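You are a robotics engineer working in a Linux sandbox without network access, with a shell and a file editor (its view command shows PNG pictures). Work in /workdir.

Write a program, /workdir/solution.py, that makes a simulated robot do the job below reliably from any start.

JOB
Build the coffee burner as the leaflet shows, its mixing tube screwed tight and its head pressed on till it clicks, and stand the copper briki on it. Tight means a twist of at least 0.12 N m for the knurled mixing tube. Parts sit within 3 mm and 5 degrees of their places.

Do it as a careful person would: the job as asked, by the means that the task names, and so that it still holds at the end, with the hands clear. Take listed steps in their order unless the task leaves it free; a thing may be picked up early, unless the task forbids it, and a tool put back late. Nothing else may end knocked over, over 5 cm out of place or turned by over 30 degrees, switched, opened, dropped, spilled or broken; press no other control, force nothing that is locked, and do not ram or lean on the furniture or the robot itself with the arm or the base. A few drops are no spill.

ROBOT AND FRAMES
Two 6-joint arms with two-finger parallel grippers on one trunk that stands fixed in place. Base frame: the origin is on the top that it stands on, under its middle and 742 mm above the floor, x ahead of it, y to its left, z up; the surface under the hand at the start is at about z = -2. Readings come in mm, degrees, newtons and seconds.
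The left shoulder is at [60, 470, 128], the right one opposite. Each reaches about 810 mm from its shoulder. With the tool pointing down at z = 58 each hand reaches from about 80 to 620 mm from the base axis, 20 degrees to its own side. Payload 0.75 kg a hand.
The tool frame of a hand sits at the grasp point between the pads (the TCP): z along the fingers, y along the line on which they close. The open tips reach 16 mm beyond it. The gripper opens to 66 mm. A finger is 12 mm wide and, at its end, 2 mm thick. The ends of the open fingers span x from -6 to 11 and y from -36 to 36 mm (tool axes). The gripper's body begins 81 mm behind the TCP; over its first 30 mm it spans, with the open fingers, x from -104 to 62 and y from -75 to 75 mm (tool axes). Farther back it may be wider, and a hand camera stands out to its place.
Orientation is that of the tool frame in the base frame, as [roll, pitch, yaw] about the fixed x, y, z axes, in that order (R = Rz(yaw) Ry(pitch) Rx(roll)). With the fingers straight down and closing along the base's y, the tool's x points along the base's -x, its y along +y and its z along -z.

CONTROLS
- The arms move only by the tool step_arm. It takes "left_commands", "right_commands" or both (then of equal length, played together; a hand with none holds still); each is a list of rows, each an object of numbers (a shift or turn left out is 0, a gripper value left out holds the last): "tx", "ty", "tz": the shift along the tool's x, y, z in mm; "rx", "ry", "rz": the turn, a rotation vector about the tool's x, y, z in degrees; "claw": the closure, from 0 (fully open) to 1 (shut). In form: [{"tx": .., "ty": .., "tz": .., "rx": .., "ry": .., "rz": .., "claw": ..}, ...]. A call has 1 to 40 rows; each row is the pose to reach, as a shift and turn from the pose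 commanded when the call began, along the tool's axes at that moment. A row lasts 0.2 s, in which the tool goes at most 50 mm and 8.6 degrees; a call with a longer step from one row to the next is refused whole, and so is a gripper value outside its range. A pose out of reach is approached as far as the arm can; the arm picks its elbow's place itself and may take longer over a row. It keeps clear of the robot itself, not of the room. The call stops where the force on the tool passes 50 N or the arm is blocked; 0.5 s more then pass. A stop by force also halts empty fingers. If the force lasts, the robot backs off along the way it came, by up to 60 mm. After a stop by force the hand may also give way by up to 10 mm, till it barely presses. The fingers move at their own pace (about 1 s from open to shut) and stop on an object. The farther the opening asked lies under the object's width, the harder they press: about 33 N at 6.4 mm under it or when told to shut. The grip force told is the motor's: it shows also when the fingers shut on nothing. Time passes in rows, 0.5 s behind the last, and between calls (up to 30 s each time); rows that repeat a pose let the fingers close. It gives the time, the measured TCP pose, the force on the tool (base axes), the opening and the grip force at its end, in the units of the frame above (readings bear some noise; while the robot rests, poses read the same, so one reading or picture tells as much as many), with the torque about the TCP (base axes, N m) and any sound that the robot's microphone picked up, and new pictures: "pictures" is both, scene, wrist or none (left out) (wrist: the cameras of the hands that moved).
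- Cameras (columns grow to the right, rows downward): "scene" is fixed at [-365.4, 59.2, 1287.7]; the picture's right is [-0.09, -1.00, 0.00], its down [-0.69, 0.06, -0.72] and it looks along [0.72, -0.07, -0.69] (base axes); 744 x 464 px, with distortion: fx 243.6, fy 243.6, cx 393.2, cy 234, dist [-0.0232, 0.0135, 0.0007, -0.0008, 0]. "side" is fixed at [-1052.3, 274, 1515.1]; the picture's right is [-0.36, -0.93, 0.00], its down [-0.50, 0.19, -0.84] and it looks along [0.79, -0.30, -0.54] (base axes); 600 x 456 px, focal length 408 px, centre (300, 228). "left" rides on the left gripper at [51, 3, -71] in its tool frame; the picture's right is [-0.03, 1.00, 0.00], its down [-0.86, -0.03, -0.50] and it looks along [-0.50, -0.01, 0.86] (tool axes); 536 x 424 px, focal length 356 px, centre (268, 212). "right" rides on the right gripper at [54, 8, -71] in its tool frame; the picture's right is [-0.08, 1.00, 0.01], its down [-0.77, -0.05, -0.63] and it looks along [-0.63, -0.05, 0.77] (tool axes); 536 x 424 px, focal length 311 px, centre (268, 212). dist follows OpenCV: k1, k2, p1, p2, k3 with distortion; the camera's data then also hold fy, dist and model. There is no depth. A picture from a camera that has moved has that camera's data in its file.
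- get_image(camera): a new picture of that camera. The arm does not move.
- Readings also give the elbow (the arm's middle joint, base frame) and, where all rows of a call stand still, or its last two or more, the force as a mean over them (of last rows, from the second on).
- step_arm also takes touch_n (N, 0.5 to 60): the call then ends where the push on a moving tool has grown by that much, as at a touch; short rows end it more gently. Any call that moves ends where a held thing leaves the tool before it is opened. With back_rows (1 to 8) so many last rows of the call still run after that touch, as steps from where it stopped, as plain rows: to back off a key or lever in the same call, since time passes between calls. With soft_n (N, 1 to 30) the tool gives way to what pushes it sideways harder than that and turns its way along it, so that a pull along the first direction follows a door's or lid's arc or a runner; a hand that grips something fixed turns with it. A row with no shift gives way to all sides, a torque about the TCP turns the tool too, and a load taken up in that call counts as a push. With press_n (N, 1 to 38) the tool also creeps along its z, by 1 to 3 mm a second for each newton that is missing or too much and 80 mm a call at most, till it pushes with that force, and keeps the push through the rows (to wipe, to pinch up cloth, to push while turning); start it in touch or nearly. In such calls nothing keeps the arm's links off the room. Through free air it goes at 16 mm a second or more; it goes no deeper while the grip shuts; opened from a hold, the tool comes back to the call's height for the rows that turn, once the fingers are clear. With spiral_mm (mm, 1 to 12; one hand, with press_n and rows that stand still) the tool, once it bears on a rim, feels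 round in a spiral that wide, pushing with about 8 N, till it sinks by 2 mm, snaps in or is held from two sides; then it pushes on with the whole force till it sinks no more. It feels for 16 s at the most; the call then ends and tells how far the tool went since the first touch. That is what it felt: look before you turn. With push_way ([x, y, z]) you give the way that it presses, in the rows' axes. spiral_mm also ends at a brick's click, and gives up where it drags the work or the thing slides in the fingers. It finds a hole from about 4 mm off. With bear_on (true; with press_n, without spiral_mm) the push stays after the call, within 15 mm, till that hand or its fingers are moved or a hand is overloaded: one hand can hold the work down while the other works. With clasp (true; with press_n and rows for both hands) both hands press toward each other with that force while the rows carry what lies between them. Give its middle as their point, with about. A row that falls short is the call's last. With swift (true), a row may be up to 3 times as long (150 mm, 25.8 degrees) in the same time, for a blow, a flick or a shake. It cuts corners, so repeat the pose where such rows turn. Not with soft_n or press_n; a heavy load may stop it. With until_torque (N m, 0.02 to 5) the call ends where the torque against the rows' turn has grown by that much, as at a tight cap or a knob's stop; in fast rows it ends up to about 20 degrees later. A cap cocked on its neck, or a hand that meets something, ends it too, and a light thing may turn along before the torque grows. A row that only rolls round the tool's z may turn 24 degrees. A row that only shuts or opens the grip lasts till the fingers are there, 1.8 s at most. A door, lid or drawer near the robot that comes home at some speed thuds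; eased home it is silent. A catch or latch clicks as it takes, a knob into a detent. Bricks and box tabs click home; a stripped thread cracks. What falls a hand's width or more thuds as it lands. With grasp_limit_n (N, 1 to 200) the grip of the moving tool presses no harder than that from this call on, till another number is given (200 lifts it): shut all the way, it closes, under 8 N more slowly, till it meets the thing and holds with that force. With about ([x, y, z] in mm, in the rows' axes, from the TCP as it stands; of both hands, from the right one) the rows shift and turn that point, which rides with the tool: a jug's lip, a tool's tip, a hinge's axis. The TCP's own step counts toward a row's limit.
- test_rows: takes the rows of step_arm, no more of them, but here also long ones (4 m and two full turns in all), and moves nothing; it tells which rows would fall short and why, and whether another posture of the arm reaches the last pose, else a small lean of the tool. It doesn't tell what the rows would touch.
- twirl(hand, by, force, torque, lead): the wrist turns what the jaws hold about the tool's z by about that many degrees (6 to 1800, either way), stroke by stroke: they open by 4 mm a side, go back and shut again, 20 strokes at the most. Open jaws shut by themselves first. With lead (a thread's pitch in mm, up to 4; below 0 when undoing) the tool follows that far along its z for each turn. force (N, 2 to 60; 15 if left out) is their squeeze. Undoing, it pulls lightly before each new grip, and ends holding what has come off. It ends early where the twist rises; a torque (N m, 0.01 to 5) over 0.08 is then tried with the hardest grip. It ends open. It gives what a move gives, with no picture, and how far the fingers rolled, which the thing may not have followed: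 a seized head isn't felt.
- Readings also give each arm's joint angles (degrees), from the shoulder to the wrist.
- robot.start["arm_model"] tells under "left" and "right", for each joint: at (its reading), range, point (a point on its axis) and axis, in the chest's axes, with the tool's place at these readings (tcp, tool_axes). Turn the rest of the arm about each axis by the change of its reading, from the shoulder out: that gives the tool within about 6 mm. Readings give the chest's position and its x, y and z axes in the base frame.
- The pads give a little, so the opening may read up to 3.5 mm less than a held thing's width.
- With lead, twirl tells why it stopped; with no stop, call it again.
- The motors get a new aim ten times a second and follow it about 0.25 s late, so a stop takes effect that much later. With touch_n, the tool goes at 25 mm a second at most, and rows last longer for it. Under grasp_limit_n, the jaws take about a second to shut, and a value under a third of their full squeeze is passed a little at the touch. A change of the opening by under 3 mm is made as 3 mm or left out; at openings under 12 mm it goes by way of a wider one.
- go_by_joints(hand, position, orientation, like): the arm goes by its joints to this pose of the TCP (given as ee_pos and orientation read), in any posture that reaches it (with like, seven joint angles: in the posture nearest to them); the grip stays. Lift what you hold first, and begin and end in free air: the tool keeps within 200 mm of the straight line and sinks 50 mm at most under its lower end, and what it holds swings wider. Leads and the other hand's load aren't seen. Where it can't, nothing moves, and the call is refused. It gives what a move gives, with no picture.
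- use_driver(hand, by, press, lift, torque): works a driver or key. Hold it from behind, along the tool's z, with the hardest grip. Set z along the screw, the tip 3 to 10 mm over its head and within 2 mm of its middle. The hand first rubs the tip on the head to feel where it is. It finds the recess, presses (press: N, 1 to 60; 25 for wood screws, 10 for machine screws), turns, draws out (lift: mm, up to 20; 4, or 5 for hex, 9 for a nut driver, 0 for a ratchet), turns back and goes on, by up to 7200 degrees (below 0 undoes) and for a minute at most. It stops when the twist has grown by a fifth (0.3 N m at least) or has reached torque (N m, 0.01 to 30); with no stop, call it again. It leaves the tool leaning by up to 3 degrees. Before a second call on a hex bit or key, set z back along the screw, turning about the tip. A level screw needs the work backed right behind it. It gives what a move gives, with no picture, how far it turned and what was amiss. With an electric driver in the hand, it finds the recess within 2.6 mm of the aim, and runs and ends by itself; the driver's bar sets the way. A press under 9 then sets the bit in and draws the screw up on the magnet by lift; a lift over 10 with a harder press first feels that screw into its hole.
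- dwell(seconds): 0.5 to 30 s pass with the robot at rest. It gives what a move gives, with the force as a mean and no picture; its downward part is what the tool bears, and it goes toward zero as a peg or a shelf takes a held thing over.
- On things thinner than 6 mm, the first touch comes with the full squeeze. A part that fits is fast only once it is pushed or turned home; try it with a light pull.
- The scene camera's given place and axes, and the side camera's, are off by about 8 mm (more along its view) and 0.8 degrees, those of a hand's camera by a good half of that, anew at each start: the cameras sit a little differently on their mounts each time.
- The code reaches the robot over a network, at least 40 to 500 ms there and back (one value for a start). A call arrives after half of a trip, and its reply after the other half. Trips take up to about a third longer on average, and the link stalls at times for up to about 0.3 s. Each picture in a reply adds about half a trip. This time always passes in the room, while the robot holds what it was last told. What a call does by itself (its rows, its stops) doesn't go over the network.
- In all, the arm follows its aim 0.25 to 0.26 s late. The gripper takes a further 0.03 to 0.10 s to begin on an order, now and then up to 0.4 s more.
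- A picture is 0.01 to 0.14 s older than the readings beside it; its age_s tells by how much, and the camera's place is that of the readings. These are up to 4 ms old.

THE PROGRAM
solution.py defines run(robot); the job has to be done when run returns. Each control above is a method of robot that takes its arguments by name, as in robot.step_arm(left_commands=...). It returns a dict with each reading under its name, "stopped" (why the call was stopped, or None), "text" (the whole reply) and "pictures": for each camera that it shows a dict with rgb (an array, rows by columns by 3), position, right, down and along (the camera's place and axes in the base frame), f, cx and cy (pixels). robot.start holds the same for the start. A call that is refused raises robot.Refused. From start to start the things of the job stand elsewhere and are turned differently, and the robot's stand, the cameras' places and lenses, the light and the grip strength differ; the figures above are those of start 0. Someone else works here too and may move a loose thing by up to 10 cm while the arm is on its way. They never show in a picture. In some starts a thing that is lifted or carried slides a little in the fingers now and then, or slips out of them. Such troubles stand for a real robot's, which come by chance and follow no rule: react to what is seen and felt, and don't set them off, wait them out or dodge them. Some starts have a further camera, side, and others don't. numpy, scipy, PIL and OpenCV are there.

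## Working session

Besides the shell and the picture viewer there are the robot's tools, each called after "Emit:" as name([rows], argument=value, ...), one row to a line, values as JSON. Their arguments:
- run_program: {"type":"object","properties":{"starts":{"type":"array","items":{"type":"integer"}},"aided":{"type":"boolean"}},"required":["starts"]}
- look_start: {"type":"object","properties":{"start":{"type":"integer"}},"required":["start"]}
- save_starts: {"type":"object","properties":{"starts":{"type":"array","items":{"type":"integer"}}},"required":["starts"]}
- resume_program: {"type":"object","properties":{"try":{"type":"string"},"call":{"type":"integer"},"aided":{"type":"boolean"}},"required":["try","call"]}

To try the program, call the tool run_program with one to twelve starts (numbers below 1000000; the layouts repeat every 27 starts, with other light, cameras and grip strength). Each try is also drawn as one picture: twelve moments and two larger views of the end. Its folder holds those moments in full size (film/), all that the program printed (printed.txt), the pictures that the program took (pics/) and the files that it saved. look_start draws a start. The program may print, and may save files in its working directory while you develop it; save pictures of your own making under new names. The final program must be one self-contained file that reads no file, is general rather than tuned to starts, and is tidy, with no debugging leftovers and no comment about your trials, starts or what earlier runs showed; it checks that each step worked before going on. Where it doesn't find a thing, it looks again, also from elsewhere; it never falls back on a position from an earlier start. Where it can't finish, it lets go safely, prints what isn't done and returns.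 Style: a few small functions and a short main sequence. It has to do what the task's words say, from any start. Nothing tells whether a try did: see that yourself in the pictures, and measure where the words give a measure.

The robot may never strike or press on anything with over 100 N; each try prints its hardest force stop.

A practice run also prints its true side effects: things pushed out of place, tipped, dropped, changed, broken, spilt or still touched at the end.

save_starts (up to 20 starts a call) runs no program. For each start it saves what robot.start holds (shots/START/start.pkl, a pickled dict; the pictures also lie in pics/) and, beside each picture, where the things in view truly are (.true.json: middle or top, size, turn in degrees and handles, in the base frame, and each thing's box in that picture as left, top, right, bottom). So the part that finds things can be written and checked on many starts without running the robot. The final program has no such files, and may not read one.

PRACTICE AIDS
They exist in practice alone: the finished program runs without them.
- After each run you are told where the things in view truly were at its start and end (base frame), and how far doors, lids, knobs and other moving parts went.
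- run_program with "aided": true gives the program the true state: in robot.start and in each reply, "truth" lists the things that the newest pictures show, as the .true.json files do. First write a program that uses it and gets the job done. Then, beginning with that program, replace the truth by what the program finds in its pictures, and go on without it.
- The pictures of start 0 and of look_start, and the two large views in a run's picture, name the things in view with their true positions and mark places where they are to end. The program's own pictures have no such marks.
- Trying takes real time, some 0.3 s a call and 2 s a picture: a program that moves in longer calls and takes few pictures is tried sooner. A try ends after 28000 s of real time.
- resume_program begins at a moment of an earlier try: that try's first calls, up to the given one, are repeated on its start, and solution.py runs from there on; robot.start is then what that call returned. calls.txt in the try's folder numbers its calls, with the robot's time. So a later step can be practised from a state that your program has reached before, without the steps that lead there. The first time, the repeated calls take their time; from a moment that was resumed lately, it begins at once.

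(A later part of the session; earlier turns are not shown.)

```bash
cd /workdir && cat dev/kin.py dev/vis.py dev/mot.py
```

```text
import numpy as np
from scipy.spatial.transform import Rotation

SIDE = {'left': -1.0, 'right': 1.0}
UPPER, FORE, TOOL, CRANK = 305.9, 300.0, 199.8, np.radians(11.22)
LIMITS = np.radians([[-175, 175], [-104, 70], [2, 178], [-175, 175], [-105, 126], [-175, 175]])


def frame(shift=(0, 0, 0), turn=(0, 0, 0)):
    T = np.eye(4)
    T[:3, :3] = Rotation.from_rotvec(np.array(turn, float)).as_matrix()
    T[:3, 3] = shift
    return T


def rot(axis, angle):
    i, j = {'x': (1, 2), 'y': (2, 0), 'z': (0, 1)}[axis]
    T = np.eye(4)
    T[i, i] = T[j, j] = np.cos(angle)
    T[j, i] = np.sin(angle)
    T[i, j] = -T[j, i]
    return T


def unframe(T):
    return np.r_[T[:3, 3], Rotation.from_matrix(T[:3, :3]).as_rotvec()]


inv = np.linalg.inv


def shoulder(hand):
    return np.array([60.0, -470.0 * SIDE[hand], 128.0])


def forward(hand, q):
    T = frame(shoulder(hand)) @ rot('z', q[0]) @ rot('y', q[1] + CRANK) @ frame((0, 0, UPPER))
    T = T @ rot('y', q[2] - CRANK) @ frame((0, 0, FORE))
    return T @ rot('z', q[3]) @ rot('y', q[4]) @ rot('z', q[5]) @ frame((0, 0, TOOL))


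def inverse(hand, T):
    w = T[:3, 3] - TOOL * T[:3, 2] - shoulder(hand)
    d = np.linalg.norm(w)
    bend = np.arccos(np.clip((d * d - UPPER ** 2 - FORE ** 2) / (2 * UPPER * FORE), -1, 1))
    lean = np.arctan2(np.hypot(w[0], w[1]), w[2]) - np.arctan2(FORE * np.sin(bend), UPPER + FORE * np.cos(bend))
    waist = np.arctan2(w[1], w[0])
    M = (rot('z', waist) @ rot('y', lean + bend)).T @ T
    return np.array([waist, lean - CRANK, bend + CRANK, np.arctan2(M[1, 2], M[0, 2]),
                     np.arccos(np.clip(M[2, 2], -1, 1)), np.arctan2(M[2, 1], -M[2, 0])])


def read_pose(r, hand):
    T = np.eye(4)
    T[:3, :3] = Rotation.from_euler('xyz', r[hand + '_orientation'], degrees=True).as_matrix()
    T[:3, 3] = r[hand + '_ee_pos']
    return T


def read_q(r, hand):
    s = SIDE[hand]
    return np.radians(np.array(r[hand + '_joint angles'])[[0, 1, 3, 4, 5, 6]] * [s, 1, 1, s, 1, s])


def cam_pose(p):
    T = np.eye(4)
    T[:3, :3] = Rotation.from_matrix(np.array([p['right'], p['down'], p['along']]).T).as_matrix()
    T[:3, 3] = p['position']
    return T


def down(p, yaw, pitch=0, roll=0):
    return frame(p) @ rot('z', np.radians(yaw)) @ rot('y', np.radians(180 + pitch)) @ rot('z', np.radians(roll))


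def jacobian(hand, q, point):
    """How a point riding with the tool (base frame) moves and turns per radian of each joint."""
    T = forward(hand, q)
    steps = [forward(hand, q + 1e-5 * e) @ inv(T) for e in np.eye(6)]
    return np.array([unframe(frame(-point) @ s @ frame(point)) for s in steps]).T / 1e-5


def fused_q(r, hand):
    q, T = read_q(r, hand), read_pose(r, hand)
    weight = 1 / np.array([0.2, 0.2, 0.2, 1e-3, 1e-3, 1e-3])
    F = forward(hand, q)
    miss = np.r_[T[:3, 3] - F[:3, 3], unframe(T @ inv(F))[3:]] * weight
    J = jacobian(hand, q, T[:3, 3]) * weight[:, None]
    return q + np.linalg.solve(J.T @ J + np.eye(6) / 5e-4 ** 2, J.T @ miss)
import cv2
from scipy.spatial import ConvexHull
from kin import *


UP = np.array([0.0, 0.0, 1.0])


def apply(T, points):
    return np.asarray(points, float) @ T[:3, :3].T + T[:3, 3]


def lathe(*rings, sides=40):
    a = np.arange(sides) * 2 * np.pi / sides
    return np.vstack([np.c_[r * np.cos(a), r * np.sin(a), np.full(sides, z)] for r, z in rings])


def box(xs, ys, zs):
    return np.array([(x, y, z) for x in xs for y in ys for z in zs], float)


class Shape:
    def __init__(self, pieces, holes=(), bright=(), shade=-1, step=2.0):
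        self.pieces = pieces
        self.low, self.high = np.vstack(pieces).min(0), np.vstack(pieces).max(0)
        hulls = [ConvexHull(p) for p in pieces]
        self.planes = [np.unique(h.equations.round(5), axis=0) for h in hulls]
        lines = [(a, b, UP, UP, -1, 1, -1) for rim in holes for a, b in zip(rim, np.roll(rim, -1, 0))]
        for k, h in enumerate(hulls):
            for i, j in zip(np.repeat(np.arange(h.nsimplex), 3), h.neighbors.ravel()):
                n1, n2 = h.equations[i, :3], h.equations[j, :3]
                a, b = h.points[np.intersect1d(h.simplices[i], h.simplices[j])]
                if n1 @ n2 < 0.9999 and np.cross(n1, n2) @ (b - a) > 0:
                    lines.append((a, b, n1, n2, *(1 if k in bright and n[2] > 0.9 else shade for n in (n1, n2)), k))
        rows = []
        for a, b, *faces in lines:
            length = np.linalg.norm(b - a)
            n = max(1, round(length / step))
            rows += [np.hstack([a + (b - a) * t, (b - a) / length, *faces]) for t in (np.arange(n) + 0.5) / n]
        rows = np.array(rows)
        touching = (self.gaps(rows[:, :3]) < 0.02) & (rows[:, 14:] != np.arange(len(pieces))) & (rows[:, 14:] >= 0)
        buried = self.gaps(rows[:, :3] + 0.1 * (rows[:, 6:9] + rows[:, 9:12])) < 0
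        rows = rows[~touching.any(1) | buried.any(1)]
        self.points, self.along, self.n1, self.n2, self.shades = np.split(rows[:, :14], [3, 6, 9, 12], axis=1)

    def gaps(self, points):
        return np.array([(points @ p[:, :3].T + p[:, 3]).max(1) for p in self.planes]).T

    def hides(self, eye, points, grow=-0.05):
        hidden = np.zeros(len(points), bool)
        for p in self.planes:
            start = p[:, :3] @ eye + p[:, 3] - grow
            slope = (points - eye) @ p[:, :3].T + 1e-9
            t = -start / slope
            hidden |= np.where(slope < 0, t, 0).max(1) < np.minimum(np.where(slope > 0, t, 1).min(1), 1)
        return hidden

    def edges(self, eye):
        view = eye - self.points
        a, b = (view * self.n1).sum(1) > 0, (view * self.n2).sum(1) > 0
        step = np.sign(a * self.shades[:, 0] - b * self.shades[:, 1])
        i = np.flatnonzero((a != b) | (step != 0))
        i = i[~self.hides(eye, self.points[i])]
        return self.points[i], self.along[i], step[i]


class Picture:
    def __init__(self, data):
        self.rgb = np.ascontiguousarray(data['rgb'])
        self.f = np.array([data['f'], data.get('fy', data['f'])])
        self.centre = np.array([data['cx'], data['cy']]) - 0.5
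        self.dist = np.array(data.get('dist', np.zeros(5)), float)
        self.pose = cam_pose(data)
        self.tone = cv2.GaussianBlur(np.sqrt(self.rgb.astype(np.float32) + 60) * 26, (0, 0), 0.7)
        self.free = np.ones(self.rgb.shape[:2], np.uint8)

    def project(self, P):
        xy = P[..., :2] / np.maximum(P[..., 2:], 1.0)
        if self.dist.any():
            k1, k2, p1, p2, k3 = self.dist
            r2 = (xy * xy).sum(-1, keepdims=True)
            xy = xy * (1 + r2 * (k1 + r2 * (k2 + r2 * k3)) + 2 * xy @ [[p2], [p1]]) + r2 * [p2, p1]
        return xy * self.f + self.centre

    def at(self, image, uv, mode=cv2.INTER_LINEAR):
        uv = np.asarray(uv, np.float32)
        out = cv2.remap(image, uv.reshape(len(uv), -1, 2), None, mode)
        return out.reshape(uv.shape[:-1] + image.shape[2:])

    def edge_map(self):
        if not hasattr(self, '_near'):
            gx, gy = cv2.Sobel(self.tone, -1, 1, 0) / 8, cv2.Sobel(self.tone, -1, 0, 1) / 8
            angle = np.arctan2(2 * (gx * gy).sum(2), (gx * gx - gy * gy).sum(2)) / 2
            edge = cv2.Canny((gx * 8).astype(np.int16), (gy * 8).astype(np.int16), 28, 50, L2gradient=True) > 0
            self._near = np.array([cv2.distanceTransform((~(edge & (np.abs(np.sin(angle - k * np.pi / 12)) < 0.3))).astype(np.uint8),
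                                                cv2.DIST_L2, 3) for k in range(12)])
        return self._near


def outline(shape, pic, T, others=()):
    """Visible edge points of a shape at camera pose T: pixels, normals and how they move with the shape."""
    points, along, step = shape.edges(inv(T)[:3, 3])
    P = apply(T, points)
    uv = pic.project(P)
    d = pic.project(apply(T, points + 0.1 * along)) - uv
    size = np.linalg.norm(d, axis=1)
    keep = (P[:, 2] > 30) & (size > 0.025 * pic.f[0] / P[:, 2]) & (pic.at(pic.free, uv, cv2.INTER_NEAREST) > 0)
    for other, To in others:
        keep &= ~other.hides(inv(To)[:3, 3], apply(inv(To), P), 0.5)
    normal = (d[:, ::-1] * [1, -1])[keep] / size[keep, None]
    points, uv = points[keep], uv[keep]
    flow = np.stack([(pic.project(apply(T @ nudge, points)) - uv) / 1e-4 for nudge in NUDGES], -1)
    return uv, normal, flow, step[keep]


NUDGES = [frame(e[:3], e[3:]) for e in np.eye(6) * 1e-4]


def peaks(pic, uv, normal, step, reach):
    s = np.arange(-reach - 1, reach + 1.1, 0.5)
    line = uv[:, None] + s[:, None] * normal[:, None]
    side = (normal[:, ::-1] * [1, -1])[:, None]
    tone = sum(pic.at(pic.tone, line + k * side) for k in (-1, 0, 1)) / 3
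    rise = (tone[:, 3:] - tone[:, :-3]) / 1.5
    g = np.linalg.norm(rise * (rise * step[:, None, None] >= 0), axis=2)
    a, b, c = g[:, :-2], g[:, 1:-1], g[:, 2:]
    top = (b > a) & (b >= c)
    where = s[2:-3] + 0.25 + 0.25 * (c - a) / np.maximum(2 * b - a - c, 1e-6) * top
    return where, top * b ** 3 / (b ** 3 + 9.0 ** 3), b


def refine(shape, pic, T, T0, info0, others=(), blurs=(2.5, 1.5, 1.0, 0.7), out=None):
    for blur in blurs:
        uv, normal, flow, step = outline(shape, pic, T, others)
        if len(uv) < 8:
            return T, np.zeros((6, 6)), 0.0, 0
        J = np.einsum('ni,nij->nj', normal, flow)
        where, strength, b = peaks(pic, uv, normal, step, np.ceil(3 * blur))
        off, d = unframe(inv(T0) @ T), np.zeros(6)
        for _ in range(4):
            near = strength * np.exp(-0.5 * ((where - (J @ d)[:, None]) / blur) ** 2)
            w = near.max(1)
            aim = (near * b * where).sum(1) / ((near * b).sum(1) + 1e-9)
            info = (J.T * w) @ J / (2 * blur) ** 2
            d = np.linalg.solve(info + info0, J.T @ (w * aim) / (2 * blur) ** 2 - info0 @ off)
        T = T @ frame(d[:3], d[3:])
    if out is not None: out.update(uv=uv + normal * aim[:, None], normal=normal, w=w, step=step)
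    return T, info, w.mean(), len(w)


def fit(shape, pic, T0, cov, others=(), tries=4, out=None):
    uv, normal, flow, step = outline(shape, pic, T0, others)
    if len(uv) < 8:
        return T0, np.zeros((6, 6)), 0.0, 0
    rng = np.random.default_rng(0)
    some = rng.permutation(len(uv))[:120]
    uv, normal, flow = uv[some], normal[some], flow[some]
    way = np.round(np.arctan2(normal[:, 1], normal[:, 0]) * 12 / np.pi).astype(int) % 12
    near, root = pic.edge_map(), np.linalg.cholesky(cov)
    F = (flow @ root).astype(np.float32)
    z = rng.normal(size=(3000, 6)) * 1.3
    _, gain, axes = np.linalg.svd(F.reshape(-1, 6) / np.sqrt(len(uv)), full_matrices=False)
    for blur in (5.0, 3.0, 1.5):
        at = np.round(uv + (z @ F.reshape(-1, 6).T).reshape(len(z), -1, 2)).astype(int)
        d = near[way, at[..., 1].clip(0, near.shape[1] - 1), at[..., 0].clip(0, near.shape[2] - 1)]
        score = (1 / (1 + (d / blur) ** 2)).mean(1) - 0.002 * (z * z).sum(1)
        best = z[np.argsort(-score)[:60]]
        z = np.vstack([best, best.repeat(25, 0) + (rng.normal(size=(1500, 6)) * np.minimum(0.6, 0.6 * blur / gain)) @ axes])
    starts = []
    for z in best:
        if len(starts) < tries and all(np.linalg.norm(gain * (axes @ (z - s))) > 3 for s in starts):
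            starts.append(z)
    res = []
    for z in starts:
        o = {}
        res.append(refine(shape, pic, T0 @ frame((root @ z)[:3], (root @ z)[3:]), T0, inv(cov), others, out=o) + (o,))
    r = max(res, key=lambda r: r[2])
    if out is not None: out.update(r[4])
    return r[:4]


def draw(pic, items, scale=2, crop=True, pad=25, size=None, gamma=0.7):
    im = cv2.resize((255 * (pic.rgb / 255.) ** gamma).astype(np.uint8), None, fx=scale, fy=scale, interpolation=cv2.INTER_CUBIC)
    U = []
    for shape, T in items:
        uv = outline(shape, pic, T)[0]; U.append(uv)
        for u in (uv + .5) * scale - .5: cv2.circle(im, tuple((u * 16).round().astype(int)), 16, (255, 0, 255), -1, cv2.LINE_AA, 4)
    U = np.vstack(U)
    if crop and len(U):
        a = np.maximum((U.min(0) - pad) * scale, 0).astype(int); b = ((U.max(0) + pad) * scale).astype(int)
        im = im[a[1]:b[1], a[0]:b[0]]
    if size: im = cv2.resize(im, None, fx=size / max(im.shape[:2]), fy=size / max(im.shape[:2]), interpolation=cv2.INTER_AREA)
    return im
from vis import *

PLAY = np.radians([0.25, 0.55, 0.45, 0.2, 0.2, 0.3])


def hand_balls(opening):
    """Balls (x, y, z, radius) that fill the gripper, in the tool frame."""
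    t = np.linspace(0, 1, 10)[:, None] ** 1.5
    balls = [(1 - t) * [x0, s * (opening / 2 + 1.5), 14, 2] + t * [x1, s * (opening / 2 + 19), -55, 13]
             for x0, x1 in ((1, -19), (8, 19)) for s in (1, -1)]
    return np.vstack(balls + [(0, y, -95, 23) for y in (-56, -28, 0, 28, 56)]
                     + [(52, 0, -85, 20), (-92, 0, -127, 36), (-45, 0, -135, 25), (0, 0, -140, 38), (0, 0, -170, 38)])


def arm_balls(hand, q, opening):
    balls, T = hand_balls(opening), forward(hand, q)
    elbow = apply(frame(shoulder(hand)) @ rot('z', q[0]) @ rot('y', q[1] + CRANK), UPPER * UP)
    forearm = np.linspace(np.r_[apply(T, -TOOL * UP), 40], np.r_[elbow, 35], 8)
    return np.vstack([np.c_[apply(T, balls[:, :3]), balls[:, 3]], forearm])


def clearance(balls, things):
    gap = 50.0
    for shape, T in things:
        P = apply(inv(T), balls[:, :3])
        near = np.maximum(shape.low - P, P - shape.high).max(1) - balls[:, 3] < gap
        if near.any():
            gap = min(gap, (shape.gaps(P[near]).min(1) - balls[near, 3]).min())
    return gap


def in_reach(q):
    return (np.all(q > np.radians([-170, -95, 30, -165, 14, -170])) and np.all(q < np.radians([170, 67, 172, 165, 122, 170])))


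class Arm:
    def __init__(self, R, hand):
        self.R, self.hand = R, hand
        self.offset, self.sag = np.zeros(6), np.radians([0, 0.6, 0.6, 0, 0, 0])
        self.read(R.r)

    def read(self, r):
        self.q = inverse(self.hand, read_pose(r, self.hand))

    def sync(self, T):
        self.read(self.R.joints(self.hand, T))
        self.aim = inverse(self.hand, T)

    def play(self, aims, **kw):
        rows = []
        for a, b in zip([self.aim] + aims, aims):
            path = [forward(self.hand, q) for q in np.linspace(a, b, 9)]
            steps = np.array([unframe(inv(p) @ n) for p, n in zip(path, path[1:])]) * 8
            n = int(max(np.linalg.norm(steps[:, :3], axis=1).max() / 35, np.linalg.norm(steps[:, 3:], axis=1).max() / 0.135)) + 1
            rows += list(np.linspace(a, b, n + 1)[1:])
        for i in range(0, len(rows), 20):
            r = self.R.rows(self.hand, [forward(self.hand, q) for q in rows[i:i + 20]], **(kw if i + 20 >= len(rows) else {}))
        self.aim = aims[-1]
        self.read(r)
        lag = self.q - self.aim
        self.sag = np.clip(self.sag, lag - PLAY, lag + PLAY)
        return r

    def nudge(self, change, **kw):
        aim = self.q + change - self.sag + np.sign(change) * PLAY
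        return self.play([aim, aim], **kw)

    def settle(self, goal, tip, tol=0.4, tol_z=1.5):
        want = inverse(self.hand, goal) - self.offset
        J = jacobian(self.hand, want + self.offset, apply(goal, tip)) / np.array([tol, tol, tol_z, .02, .02, .02])[:, None]
        for n in range(25):
            change = want - self.q
            if np.abs(J @ change).max() < 1:
                break
            best = None
            for mask in range(1, 64):
                use = (mask >> np.arange(6)) % 2 > 0
                step = np.zeros(6)
                step[use] = np.linalg.lstsq(J[:, use], J @ change, rcond=None)[0]
                cost = ((J @ (change - step)) ** 2).sum() + ((J[:, use] * JUMP[use]) ** 2).sum()
                if best is None or cost < best[0]: best = cost, step
            self.nudge(best[1])
        return n

JUMP = np.radians([0.12, 0.2, 0.2, 0.08, 0.15, 0.15])
```

```bash
cd /workdir && cat dev/shapes.py dev/explib.py dev/e3.py dev/cat.sh dev/ld.py dev/shapefit.py dev/cal.py tmp/k6.py mont.py
```

```text
from vis import *
QUARTERS = [rot('z', k * np.pi / 2) for k in range(4)]
def body_shape():
    slot = np.array([(42, -3, 112), (58, -3, 112), (58, 3, 112), (42, 3, 112)])
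    return Shape([lathe((62.7, 88.6), (62.7, 93.4), sides=72), *[apply(q, box((39.6, 60.4), (-5.45, 5.45), (91.4, 112))) for q in QUARTERS],
       lathe((60, 0), (60, 4), sides=48), lathe((45, 3), (45, 88.6), sides=48), lathe((4.75, 91.4), (4.75, 101.3), sides=16)],
       holes=[lathe((60.9, 93.4), sides=72)] + [apply(q, slot) for q in QUARTERS], bright=range(5), step=3)
def fingers(w=66):
    f = np.vstack([box((-0.6, 9.2), (0.05, 1.6), (15.5,)), box((-20.2, 19.9), (5.46, 25.6), (-38.3,))])
    return Shape([(f + [0, w / 2, 0]) * [1, s, 1] for s in (1, -1)], step=1.0)
import pickle, cv2


class Rec:
    def __init__(s, robot):
        s.robot = robot; s.log = []; s.cmd = {}; s.r = robot.start; s.tag = ''
        s.keep('start', {}, robot.start)

    def keep(s, name, kw, r):
        c = {k: v for k, v in r.items() if k != 'pictures'}
        c['pictures'] = {k: dict(p, rgb=cv2.imencode('.png', np.ascontiguousarray(p['rgb']))[1]) for k, p in r.get('pictures', {}).items()}
        s.log.append(dict(name=name, kw=kw, r=c, cmd=dict(s.cmd), tag=s.tag))

    def call(s, name, **kw):
        r = getattr(s.robot, name)(**kw)
        s.keep(name, kw, r)
        if 'left_ee_pos' in r: s.r = r
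        return r

    def joints(s, h, T):
        old = s.cmd.get(h); s.cmd[h] = T
        try:
            return s.call('go_by_joints', hand=h, position=T[:3, 3].tolist(), orientation=Rotation.from_matrix(T[:3, :3]).as_euler('xyz', degrees=True).tolist())
        except s.robot.Refused as e:
            print('refused', e); s.cmd[h] = old

    def rows(s, h, Ts, claw=None, **kw):
        rows = []
        for T in Ts:
            v = unframe(inv(s.cmd[h]) @ T); v[3:] = np.degrees(v[3:])
            row = dict(zip(('tx', 'ty', 'tz', 'rx', 'ry', 'rz'), map(float, v)))
            if claw is not None: row['claw'] = claw
            rows.append(row)
        s.cmd[h] = Ts[-1]
        r = s.call('step_arm', **{h + '_commands': rows}, **kw)
        if r['stopped'] or 'short' in r['text']: print('STOP', len(s.log), r['stopped'], [l for l in r['text'].split('\n') if 'short' in l])
        return r

    def move(s, h, T, hold=1, dither=0, step=30, **kw):
        T0 = s.cmd[h]; v = unframe(inv(T0) @ T)
        n = int(max(1, np.ceil(np.linalg.norm(v[:3]) / step), np.ceil(np.degrees(np.linalg.norm(v[3:])) / 8)))
        Ts = [T0 @ frame(v[:3] * (i + 1) / n, v[3:] * (i + 1) / n) for i in range(n)]
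        if dither:
            q = inverse(h, T)
            amp = np.radians([0.7, 0.7, -0.9, 0.6, 0.6, 0.9])
            Ts += [forward(h, q + amp * (-1) ** k * (1 - k / dither)) for k in range(dither)]
        return s.rows(h, Ts + [T] * hold, **kw)

    def save(s):
        pickle.dump(s.log, open('log.pkl', 'wb'))

def run(robot):
    R = Rec(robot)
    try:
        main(R)
    finally:
        R.save()

def polar(h, waist, r, z, pitch=0, roll=0):
    a = np.radians(waist) * SIDE[h]
    return down([60 + r * np.cos(a), shoulder(h)[1] + r * np.sin(a), z], np.degrees(a), pitch, roll * SIDE[h])

def main(R):
    rng = np.random.default_rng(0)
    A = {h: Arm(R, h) for h in SIDE}
    for h, a in A.items():
        T = read_pose(R.r, h); a.sync(down([T[0, 3] - 15, T[1, 3] - 25 * SIDE[h], max(T[2, 3] + 10, 250)], 0))
        a.play([inverse(h, polar(h, 0, 170, 320, 5))])
    for h, a in A.items():
        R.tag = 'survey'
        for w, r, z, p, ro in ((10, 160, 320, 10, 0), (45, 160, 320, 10, 0), (80, 160, 320, 10, 0), (112, 160, 320, 10, 0), (106, 270, 290, 12, 0), (82, 340, 280, 10, 0), (62, 340, 280, 10, 0), (40, 270, 300, 12, 0)):
            q = inverse(h, polar(h, w, r, z, p, ro)); assert in_reach(q), np.degrees(q)
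            a.play([q, q], pictures='wrist')
        a.play([inverse(h, polar(h, 0, 170, 320, 5))])
    tr = {}
    for e in R.log:
        for t in e['r'].get('truth', []): tr[(t['name'], *np.round(np.array(t['centre'][:2]) / 9))] = t
    things = [(Shape([lathe((56, -10), (56, 50)), lathe((48, 50), (48, 100)), lathe((30, 100), (30, 650))], step=50), np.eye(4))]
    for t in tr.values():
        x, y, z = np.array(t['size']) / 2
        pts = box((-x, x), (-y, y), (-z, z))
        if t['name'] == 'leaflet': pts[(pts[:, 2] > 0) & (pts[:, 1] < 0), 1] = 0
        things.append((Shape([pts], step=50), frame(t['centre']) @ rot('z', np.radians(t['yaw']))))
    if not any(k[0] == 'leaflet' for k in tr): things.append((Shape([box((420, 600), (-350, 350), (0, 280))], step=50), np.eye(4)))
    free = lambda h, q: clearance(arm_balls(h, q, 66), things) > 22 and arm_balls(h, q, 66)[:, 2].min() > 25
    def travel(a, q):
        up = lambda q: inverse(a.hand, polar(a.hand, np.degrees(q[0]) * SIDE[a.hand], 240, 300))
        for via in ([], [up(q)], [up(a.aim)], [up(a.aim), up(q)]):
            P = [a.aim] + via + [q]
            if all(free(a.hand, x) for u, v in zip(P, P[1:]) for x in np.linspace(u, v, 12)[1:]):
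                return a.play(via + [q, q], pictures='wrist')
    for h, a in A.items():
        for t in tr.values():
            if t['name'] not in ('burner body', 'flame cap', 'burner head', 'knurled mixing tube', 'copper briki', 'pot rest rack'): continue
            body = t['name'] == 'burner body'
            if not body and (t['centre'][1] > 0) != (h == 'left'): continue
            B = np.array(t['centre']); big = t['name'] in ('copper briki', 'pot rest rack')
            B[2] = 85 if body else 45 if big else B[2]
            u = B - shoulder(h); yaw = np.degrees(np.arctan2(u[1], u[0]))
            R.tag = t['name']; n = 0
            for k in range(300):
                T = down(B, yaw + rng.uniform(-60, 60), rng.uniform(-40, 15), rng.uniform(-80, 80))
                d = rng.uniform(140, 240) if body or big else rng.uniform(115, 160)
                T = T @ frame(-(np.array([52, 0, -71]) + d * np.array([-0.36, 0, 0.93])))
                q = inverse(h, T)
                if in_reach(q) and q[2] > .75 and q[4] > .4 and free(h, q) and travel(a, q):
                    n += 1
                    if n == (5 if body else 3): break
        if TEST:
            B = [t for t in tr.values() if t['name'] == 'burner body'][0]['centre']; u = B - shoulder(h); yaw = np.degrees(np.arctan2(u[1], u[0]))
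            G = down([B[0], B[1], 190], yaw, 0 if np.hypot(*u[:2]) < 500 else -30, 90 * SIDE[h])
            if travel(a, inverse(h, G)):
                out = []
                for k in range(8):
                    R.tag = 'settle'
                    g = frame(rng.normal(0, 6, 3)) @ G
                    n = a.settle(g, (0, 0, 40))
                    p = apply(forward(h, a.q), (0, 0, 40))
                    R.tag = 'drop'
                    a.nudge(np.radians([0, 1.1, 0, 0, 0, 0]))
                    out.append((n, *(apply(forward(h, a.q), (0, 0, 40)) - p).round(1).tolist()))
                print(h, np.degrees(a.q).round(), out)
        R.tag = 'home'
        travel(a, inverse(h, polar(h, 0, 170, 320, 5)))
TEST = True
#!/bin/bash
cd /workdir/dev; cat "$@" | grep -v -E '^from (kin|vis|mot) import' > ../solution.py
import os; os.environ["OMP_NUM_THREADS"]="1"; os.environ["OPENBLAS_NUM_THREADS"]="1"
import pickle, cv2, numpy as np, sys
sys.path[:0]=['/workdir','/workdir/dev']
np.set_printoptions(precision=2, suppress=True, linewidth=180)
from mont import mont
def load(run):
    L = pickle.load(open(f'/workdir/runs/{run}/log.pkl','rb'))
    for e in L:
        for p in e['r'].get('pictures',{}).values():
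            if p['rgb'].ndim<3: p['rgb']=cv2.imdecode(p['rgb'],1)
    return L
def show(path, ims, cols):
    cv2.imwrite('/workdir/tmp/'+path, mont(ims,cols)[...,::-1])
from ld import *; from vis import *
def resid(S,pic,T,o):
    uv,n,flow,st=outline(S,pic,T)
    d=o['uv'][:,None]-uv[None]
    r=(d*n[None]).sum(2); dist=np.linalg.norm(d,axis=2)
    c=(o['normal']*np.where(o['step']==0,1,o['step'])[:,None])@(n*np.where(st==0,1,st)[:,None]).T
    c=np.where(o['step'][:,None]==0,np.abs(c),c)
    k=(np.abs(r)+0.15*dist+100*(c<0.9)).argmin(1); i=np.arange(len(k))
    sg=np.sign((o['normal']*n[k]).sum(1))
    return r[i,k]*sg, np.einsum('ni,nij->nj',n[k],flow[k])*sg[:,None]
def shapefit(make,P,views,cov,free=None,iters=4,minscore=.35,blurs=(2.5,1.5,1.2)):
    free=free or list(P)
    for it in range(iters):
        S=make(P); Sd=[make({**P,k:P[k]+.05}) for k in free]
        H=np.eye(len(free))*1.0; g=np.zeros(len(free)); sc=[]
        for v in views:
            o={}; pic=v['pic']
            T,info,s,n=fit(S,pic,v['T0'],cov); v.update(T=T,info=info,score=s,n=n); sc.append(s)
            if s<minscore: continue
            T=refine(S,pic,T,v['T0'],inv(cov),blurs=blurs[-1:],out=o)[0]
            r,J=resid(S,pic,T,o)
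            D=np.array([(r-resid(x,pic,T,o)[0])/.05 for x in Sd]).T
            w=o['w']*(np.abs(D).max(1)<12)*(np.abs(r)<4)
            A=np.c_[J,D]; M=(A.T*w)@A; M[:6,:6]+=inv(cov); b=A.T@(w*r); b[:6]-=inv(cov)@unframe(inv(v['T0'])@T)
            K=M[6:,:6]@inv(M[:6,:6]); H+=M[6:,6:]-K@M[:6,6:]; g+=b[6:]-K@b[:6]
        d=np.linalg.solve(H,g)
        for k,x in zip(free,d): P[k]=round(float(P[k]+x),2)
        print(round(np.mean(sc),3),P,flush=True)
    print('sd',dict(zip(free,np.sqrt(np.diag(inv(H))).round(2).tolist())))
    return P
def fingerfree(pic):
    dark=(cv2.blur(pic.rgb,(3,3)).max(2)<38).astype(np.uint8)
    n,l=cv2.connectedComponents(cv2.morphologyEx(dark,cv2.MORPH_OPEN,np.ones((7,7))))
    m=np.isin(l,[x for x in np.unique(np.r_[l[-1,:],l[200:,0],l[200:,-1]]) if x]).astype(np.uint8)
    pic.free=1-cv2.dilate(m,np.ones((13,13)))
from shapefit import *; from shapes import *
from scipy.optimize import least_squares
BODY=body_shape(); FING=fingers()
def truthW(t,s=1):
    return frame((*t['centre'][:2],t['foot_top_z'][0]))@rot('z',np.radians(t['yaw']))@np.diag([s,s,s,1])
def calib(L):
    "calibrated pictures of a log, using the true body place"
    P=[]
    for i,e in enumerate(L[1:]):
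        for h,p in e['r'].get('pictures',{}).items():
            if h in SIDE and h+'_ee_pos' in e['r']:
                pic=Picture(p); pic.h=h; pic.tag=e['tag']; pic.q=fused_q(e['r'],h); pic.he=inv(read_pose(e['r'],h))@pic.pose; pic.truth=e['r']['truth']; P.append(pic)
    t=[t for t in L[0]['r']['truth'] if t['name']=='burner body'][0]
    sz={t['name']:t['size'] for p in P for t in p.truth}
    s=(sz['burner body'][0]+sz['burner body'][2]+sz['pot rest rack'][1])/376
    for h in SIDE:
        PP=[p for p in P if p.h==h]
        T=max([fit(FING,p,inv(p.he),np.diag([5,4,5,.006,.006,.006])**2) for p in PP[:3]],key=lambda r:r[2])[0]; HE=inv(T)
        m=np.ones_like(PP[0].free)
        for pc in FING.pieces: cv2.fillConvexPoly(m,cv2.convexHull(PP[0].project(apply(T,np.vstack([pc,2*pc[4:]*.75-pc[:4]*.5]))).astype(np.int32)),0)
        m=cv2.erode(m,np.ones((9,9)))
        V=[]
        for p in PP:
            p.free=m
            if p.tag=='burner body':
                W=truthW([t for t in p.truth if t['name']=='burner body'][0],s)
                T,info,sc,n=fit(BODY,p,inv(forward(h,p.q)@HE)@W,np.diag([15,15,12,.04,.04,.04])**2)
                if sc>.55: V.append((p.q,T,W))
        sd=np.r_[[.03]*6,[.003]*3]
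        cam=lambda x,q:forward(h,q+x[:6])@frame((0,0,0),x[6:9])@HE
        f=lambda x:np.r_[np.concatenate([unframe(inv(T)@inv(cam(x,q))@W)/[.5,.5,.5,.002,.002,.002] for q,T,W in V]),x/sd]
        r=least_squares(f,np.zeros(9),x_scale=sd,loss='soft_l1')
        print(h,len(V),'rms %.2f'%r.fun[:-9].std(),r.x*57.3)
        for p in PP: p.raw=p.pose; p.pose=cam(r.x,p.q)
    return P,s
import sys,time; sys.path.insert(0,'/workdir/dev')
from cal import *
def tube(p): return Shape([lathe((p['r'],-20),(p['r'],p['zs']),sides=32),lathe((p['rn'],p['zs']),(p['rn'],p['zt']-1.5),(p['rt'],p['zt']),sides=32)],shade=0,step=1.5)
def head(p): return Shape([lathe((p['rb'],0),(p['r'],p['h']),sides=48)],holes=[lathe((p['ri'],p['h']),sides=40),lathe((p['rh'],p['zh']),sides=24)],bright=[0],step=2)
def cap(p): return Shape([lathe((p['r'],p['z0']),(p['r'],p['z1']),(p['r2'],p['h']),sides=64)],step=2)
def rest(p): return Shape([box((p['x0'],p['x1']),(-p['t'],p['t']),(16,p['h'])),np.vstack([box((p['x0'],),(-p['t'],p['t']),(p['za'],p['h'])),box((p['xt'],),(-p['t'],p['t']),(p['zb'],p['h']))])],step=1.5)
def briki(p):
    H=frame((p['hx'],0,p['hz']))@rot('y',np.radians(90-p['ha']))
    return Shape([lathe((p['r0'],0),(p['r1'],p['z1']),(p['r2'],p['z2'])),lathe((p['r2'],p['z2']),(p['r3'],p['z3'])),apply(H,lathe((p['hr'],0),(p['hr'],p['hl']),sides=12))],holes=[lathe((p['r4'],p['z3']))],bright=[1],shade=0,step=2.5)
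M={'knurled mixing tube':(tube,dict(r=11,zs=11,rn=7,rt=6,zt=20)),'burner head':(head,dict(rb=21,r=21,h=15,ri=15.5,rh=7,zh=9)),'flame cap':(cap,dict(r=22,z0=6,z1=11,r2=21,h=12.5)),
'pot rest':(rest,dict(x0=7.5,x1=21.5,t=2,h=68,za=58,zb=63,xt=-21.5)),'copper briki':(briki,dict(r0=28,r1=29,z1=5,r2=23,z2=50,r3=26,z3=62,r4=23.5,hx=22,hz=52,ha=20,hr=4,hl=90))}
V={k:[] for k in M}
for run in ('006_start40','006_start41','006_start42','006_start43'):
    P,s=calib(load(run))
    for p in P:
        for t in p.truth:
            n=t['name']
            if n in M and p.tag.startswith(n):
                W=truthW(t,s)
                if 'tube' in n: W=frame(t['centre'])@rot('z',np.radians(t['yaw']))@rot('y',np.pi/2)@np.diag([s,s,s,1])
                if 'briki' in n: W=W@frame((-40,0,0))
                V[n].append(dict(pic=p,T0=inv(p.pose)@W))
ims=[]
for n,(mk,P) in M.items():
    if n=='burner head': Shape.hides0=Shape.hides; Shape.hides=lambda s,e,p,g=0:np.zeros(len(p),bool)
    P=shapefit(mk,P,V[n][::3 if n=='pot rest' else 1],np.diag([1,1,1,.006,.006,.01])**2,iters=7,minscore=.15)
    S=mk(P); ims+=[draw(v['pic'],[(S,v['T'])],scale=3,size=330,pad=10) for v in V[n][::len(V[n])//4][:4]]
    if n=='burner head': Shape.hides=Shape.hides0
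show('a.png',ims,5)
#!/usr/bin/env python3
"""mont.py out cols scale files...  (file may be path@x0,y0,x1,y1)"""
import sys, cv2, numpy as np, os
def mont(ims, cols):
    h=max(i.shape[0] for i in ims); w=max(i.shape[1] for i in ims)
    ims=[np.pad(i,((0,h-i.shape[0]),(0,w-i.shape[1]),(0,0))) for i in ims]
    while len(ims)%cols: ims.append(np.zeros_like(ims[0]))
    return np.vstack([np.hstack(ims[k:k+cols]) for k in range(0,len(ims),cols)])
if __name__=='__main__':
    out,cols,sc=sys.argv[1],int(sys.argv[2]),float(sys.argv[3]); ims=[]
    g=float(os.environ.get('GAMMA',1))
    for f in sys.argv[4:]:
        p,_,b=f.partition('@'); im=cv2.imread(p)
        if b: x0,y0,x1,y1=map(int,b.split(',')); im=im[y0:y1,x0:x1]
        if g!=1: im=(255*(im/255.)**g).astype(np.uint8)
        im=cv2.resize(im,None,fx=sc,fy=sc,interpolation=cv2.INTER_CUBIC if sc>1 else cv2.INTER_AREA)
        cv2.putText(im,os.path.basename(p)[:-4],(3,14),0,0.5,(0,255,0),1); ims.append(im)
    cv2.imwrite(out,mont(ims,cols))
```

View /workdir/start0/pics/000_scene.png

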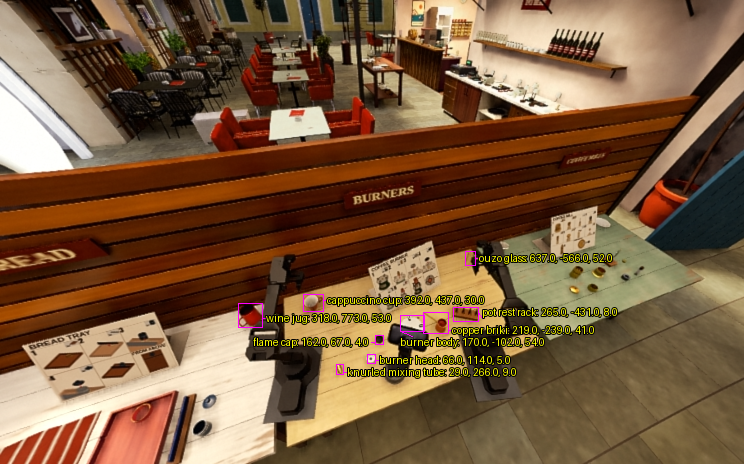

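```bash
cd /workdir && sed -i "s/    P=shapefit(mk,P,V\[n\]\[::3 if n=='pot rest' else 1\]/    V[n]=V[n][::3 if n=='pot rest' else 1]; P=shapefit(mk,P,V[n]/" tmp/k6.py && time python tmp/k6.py 2>&1 | tail -60
```

```text
left 5 rms 1.34 [-1.09  0.9  -0.55  3.67  0.14 -2.62  0.12  0.01 -0.01]
right 3 rms 0.39 [ 0.68  0.08 -0.49 -1.17 -0.51  2.64 -0.13  0.22  0.01]
left 4 rms 1.86 [-2.05  2.08 -2.6   6.94  2.4  -0.17  0.33  0.09 -0.  ]
right 5 rms 1.33 [-0.22 -0.35  0.58  1.73 -0.99  1.12  0.14  0.04  0.01]
left 4 rms 1.17 [-0.65 -0.44  0.29 -0.88 -2.6  -1.63  0.2  -0.16 -0.01]
right 5 rms 0.97 [-1.28 -0.43  0.13  4.55 -0.17  1.51 -0.17  0.07  0.01]
left 5 rms 0.91 [ 1.03  0.28 -0.24 -2.18  1.05 -1.94  0.17 -0.18 -0.01]
right 5 rms 1.80 [ 2.08  0.01  0.6  -3.5  -2.94  0.6   0.1   0.01  0.01]
0.623 {'r': 10.99, 'zs': 11.02, 'rn': 6.99, 'rt': 5.61, 'zt': 19.95}
0.622 {'r': 11.0, 'zs': 11.07, 'rn': 6.98, 'rt': 5.54, 'zt': 19.93}
0.626 {'r': 11.01, 'zs': 11.09, 'rn': 6.97, 'rt': 5.4, 'zt': 19.93}
0.623 {'r': 11.0, 'zs': 11.12, 'rn': 6.96, 'rt': 5.32, 'zt': 19.91}
0.621 {'r': 11.0, 'zs': 11.16, 'rn': 6.96, 'rt': 5.32, 'zt': 19.9}
0.618 {'r': 10.99, 'zs': 11.18, 'rn': 6.96, 'rt': 5.33, 'zt': 19.89}
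0.616 {'r': 10.99, 'zs': 11.2, 'rn': 6.95, 'rt': 5.27, 'zt': 19.89}
sd {'r': 0.03, 'zs': 0.07, 'rn': 0.04, 'rt': 0.19, 'zt': 0.07}
0.336 {'rb': 21.19, 'r': 21.13, 'h': 14.95, 'ri': 15.69, 'rh': 7.06, 'zh': 9.0}
0.354 {'rb': 21.29, 'r': 21.1, 'h': 14.91, 'ri': 15.9, 'rh': 7.09, 'zh': 9.02}
0.395 {'rb': 21.4, 'r': 21.08, 'h': 14.89, 'ri': 16.17, 'rh': 7.13, 'zh': 9.03}
0.475 {'rb': 21.6, 'r': 21.22, 'h': 15.0, 'ri': 16.42, 'rh': 7.18, 'zh': 9.06}
0.494 {'rb': 21.7, 'r': 21.26, 'h': 15.07, 'ri': 16.47, 'rh': 7.22, 'zh': 9.1}
0.496 {'rb': 21.77, 'r': 21.26, 'h': 15.1, 'ri': 16.48, 'rh': 7.23, 'zh': 9.13}
0.497 {'rb': 21.83, 'r': 21.26, 'h': 15.12, 'ri': 16.48, 'rh': 7.23, 'zh': 9.14}
sd {'rb': 0.1, 'r': 0.06, 'h': 0.11, 'ri': 0.05, 'rh': 0.04, 'zh': 0.1}
0.696 {'r': 21.92, 'z0': 6.31, 'z1': 11.48, 'r2': 21.17, 'h': 12.4}
0.701 {'r': 21.87, 'z0': 6.63, 'z1': 11.82, 'r2': 21.12, 'h': 12.53}
0.703 {'r': 21.79, 'z0': 7.23, 'z1': 12.4, 'r2': 21.12, 'h': 12.53}
0.702 {'r': 21.74, 'z0': 7.57, 'z1': 12.72, 'r2': 21.12, 'h': 12.53}
0.702 {'r': 21.71, 'z0': 7.76, 'z1': 12.9, 'r2': 21.12, 'h': 12.53}
0.701 {'r': 21.69, 'z0': 7.87, 'z1': 13.0, 'r2': 21.12, 'h': 12.53}
0.701 {'r': 21.69, 'z0': 7.93, 'z1': 13.06, 'r2': 21.12, 'h': 12.53}
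sd {'r': 0.1, 'z0': 0.56, 'z1': 0.52, 'r2': 1.0, 'h': 1.0}
0.506 {'x0': 7.75, 'x1': 21.43, 't': 1.94, 'h': 68.77, 'za': 58.25, 'zb': 63.3, 'xt': -21.05}
0.532 {'x0': 7.81, 'x1': 21.48, 't': 1.93, 'h': 68.88, 'za': 58.32, 'zb': 63.37, 'xt': -20.97}
0.532 {'x0': 7.82, 'x1': 21.5, 't': 1.93, 'h': 68.91, 'za': 58.34, 'zb': 63.39, 'xt': -20.95}
0.532 {'x0': 7.83, 'x1': 21.5, 't': 1.93, 'h': 68.91, 'za': 58.34, 'zb': 63.39, 'xt': -20.95}
0.532 {'x0': 7.83, 'x1': 21.5, 't': 1.93, 'h': 68.91, 'za': 58.35, 'zb': 63.39, 'xt': -20.94}
0.532 {'x0': 7.83, 'x1': 21.5, 't': 1.93, 'h': 68.91, 'za': 58.35, 'zb': 63.39, 'xt': -20.94}
0.532 {'x0': 7.83, 'x1': 21.5, 't': 1.93, 'h': 68.91, 'za': 58.35, 'zb': 63.39, 'xt': -20.94}
sd {'x0': 0.26, 'x1': 0.26, 't': 0.03, 'h': 0.16, 'za': 0.2, 'zb': 0.2, 'xt': 0.28}
0.454 {'r0': 27.87, 'r1': 28.62, 'z1': 3.22, 'r2': 22.57, 'z2': 48.78, 'r3': 26.23, 'z3': 62.0, 'r4': 23.67, 'hx': 22.43, 'hz': 51.14, 'ha': 20.98, 'hr': 3.6, 'hl': 89.72}
0.639 {'r0': 27.84, 'r1': 28.5, 'z1': 1.61, 'r2': 22.4, 'z2': 48.57, 'r3': 26.54, 'z3': 61.98, 'r4': 23.87, 'hx': 23.2, 'hz': 50.6, 'ha': 21.65, 'hr': 3.48, 'hl': 89.08}
0.76 {'r0': 27.76, 'r1': 28.56, 'z1': 1.33, 'r2': 22.33, 'z2': 48.55, 'r3': 26.77, 'z3': 62.05, 'r4': 23.98, 'hx': 23.91, 'hz': 50.07, 'ha': 22.19, 'hr': 3.46, 'hl': 89.08}
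0.806 {'r0': 27.25, 'r1': 28.64, 'z1': 1.76, 'r2': 22.39, 'z2': 48.87, 'r3': 26.94, 'z3': 62.59, 'r4': 24.15, 'hx': 24.0, 'hz': 50.21, 'ha': 22.56, 'hr': 3.46, 'hl': 89.76}
0.808 {'r0': 27.4, 'r1': 28.64, 'z1': 1.75, 'r2': 22.46, 'z2': 48.74, 'r3': 26.97, 'z3': 62.5, 'r4': 24.17, 'hx': 24.03, 'hz': 49.86, 'ha': 22.64, 'hr': 3.46, 'hl': 90.09}
0.81 {'r0': 27.29, 'r1': 28.62, 'z1': 1.79, 'r2': 22.45, 'z2': 48.76, 'r3': 26.95, 'z3': 62.53, 'r4': 24.16, 'hx': 24.09, 'hz': 49.83, 'ha': 22.71, 'hr': 3.46, 'hl': 90.05}
0.811 {'r0': 27.38, 'r1': 28.63, 'z1': 1.82, 'r2': 22.47, 'z2': 48.77, 'r3': 26.95, 'z3': 62.55, 'r4': 24.16, 'hx': 24.16, 'hz': 49.83, 'ha': 22.73, 'hr': 3.46, 'hl': 90.02}
sd {'r0': 0.35, 'r1': 0.05, 'z1': 0.27, 'r2': 0.09, 'z2': 0.28, 'r3': 0.03, 'z3': 0.15, 'r4': 0.03, 'hx': 0.4, 'hz': 0.18, 'ha': 0.15, 'hr': 0.02, 'hl': 0.41}
real	0m31.638s
user	0m30.742s
sys	0m1.110s
```

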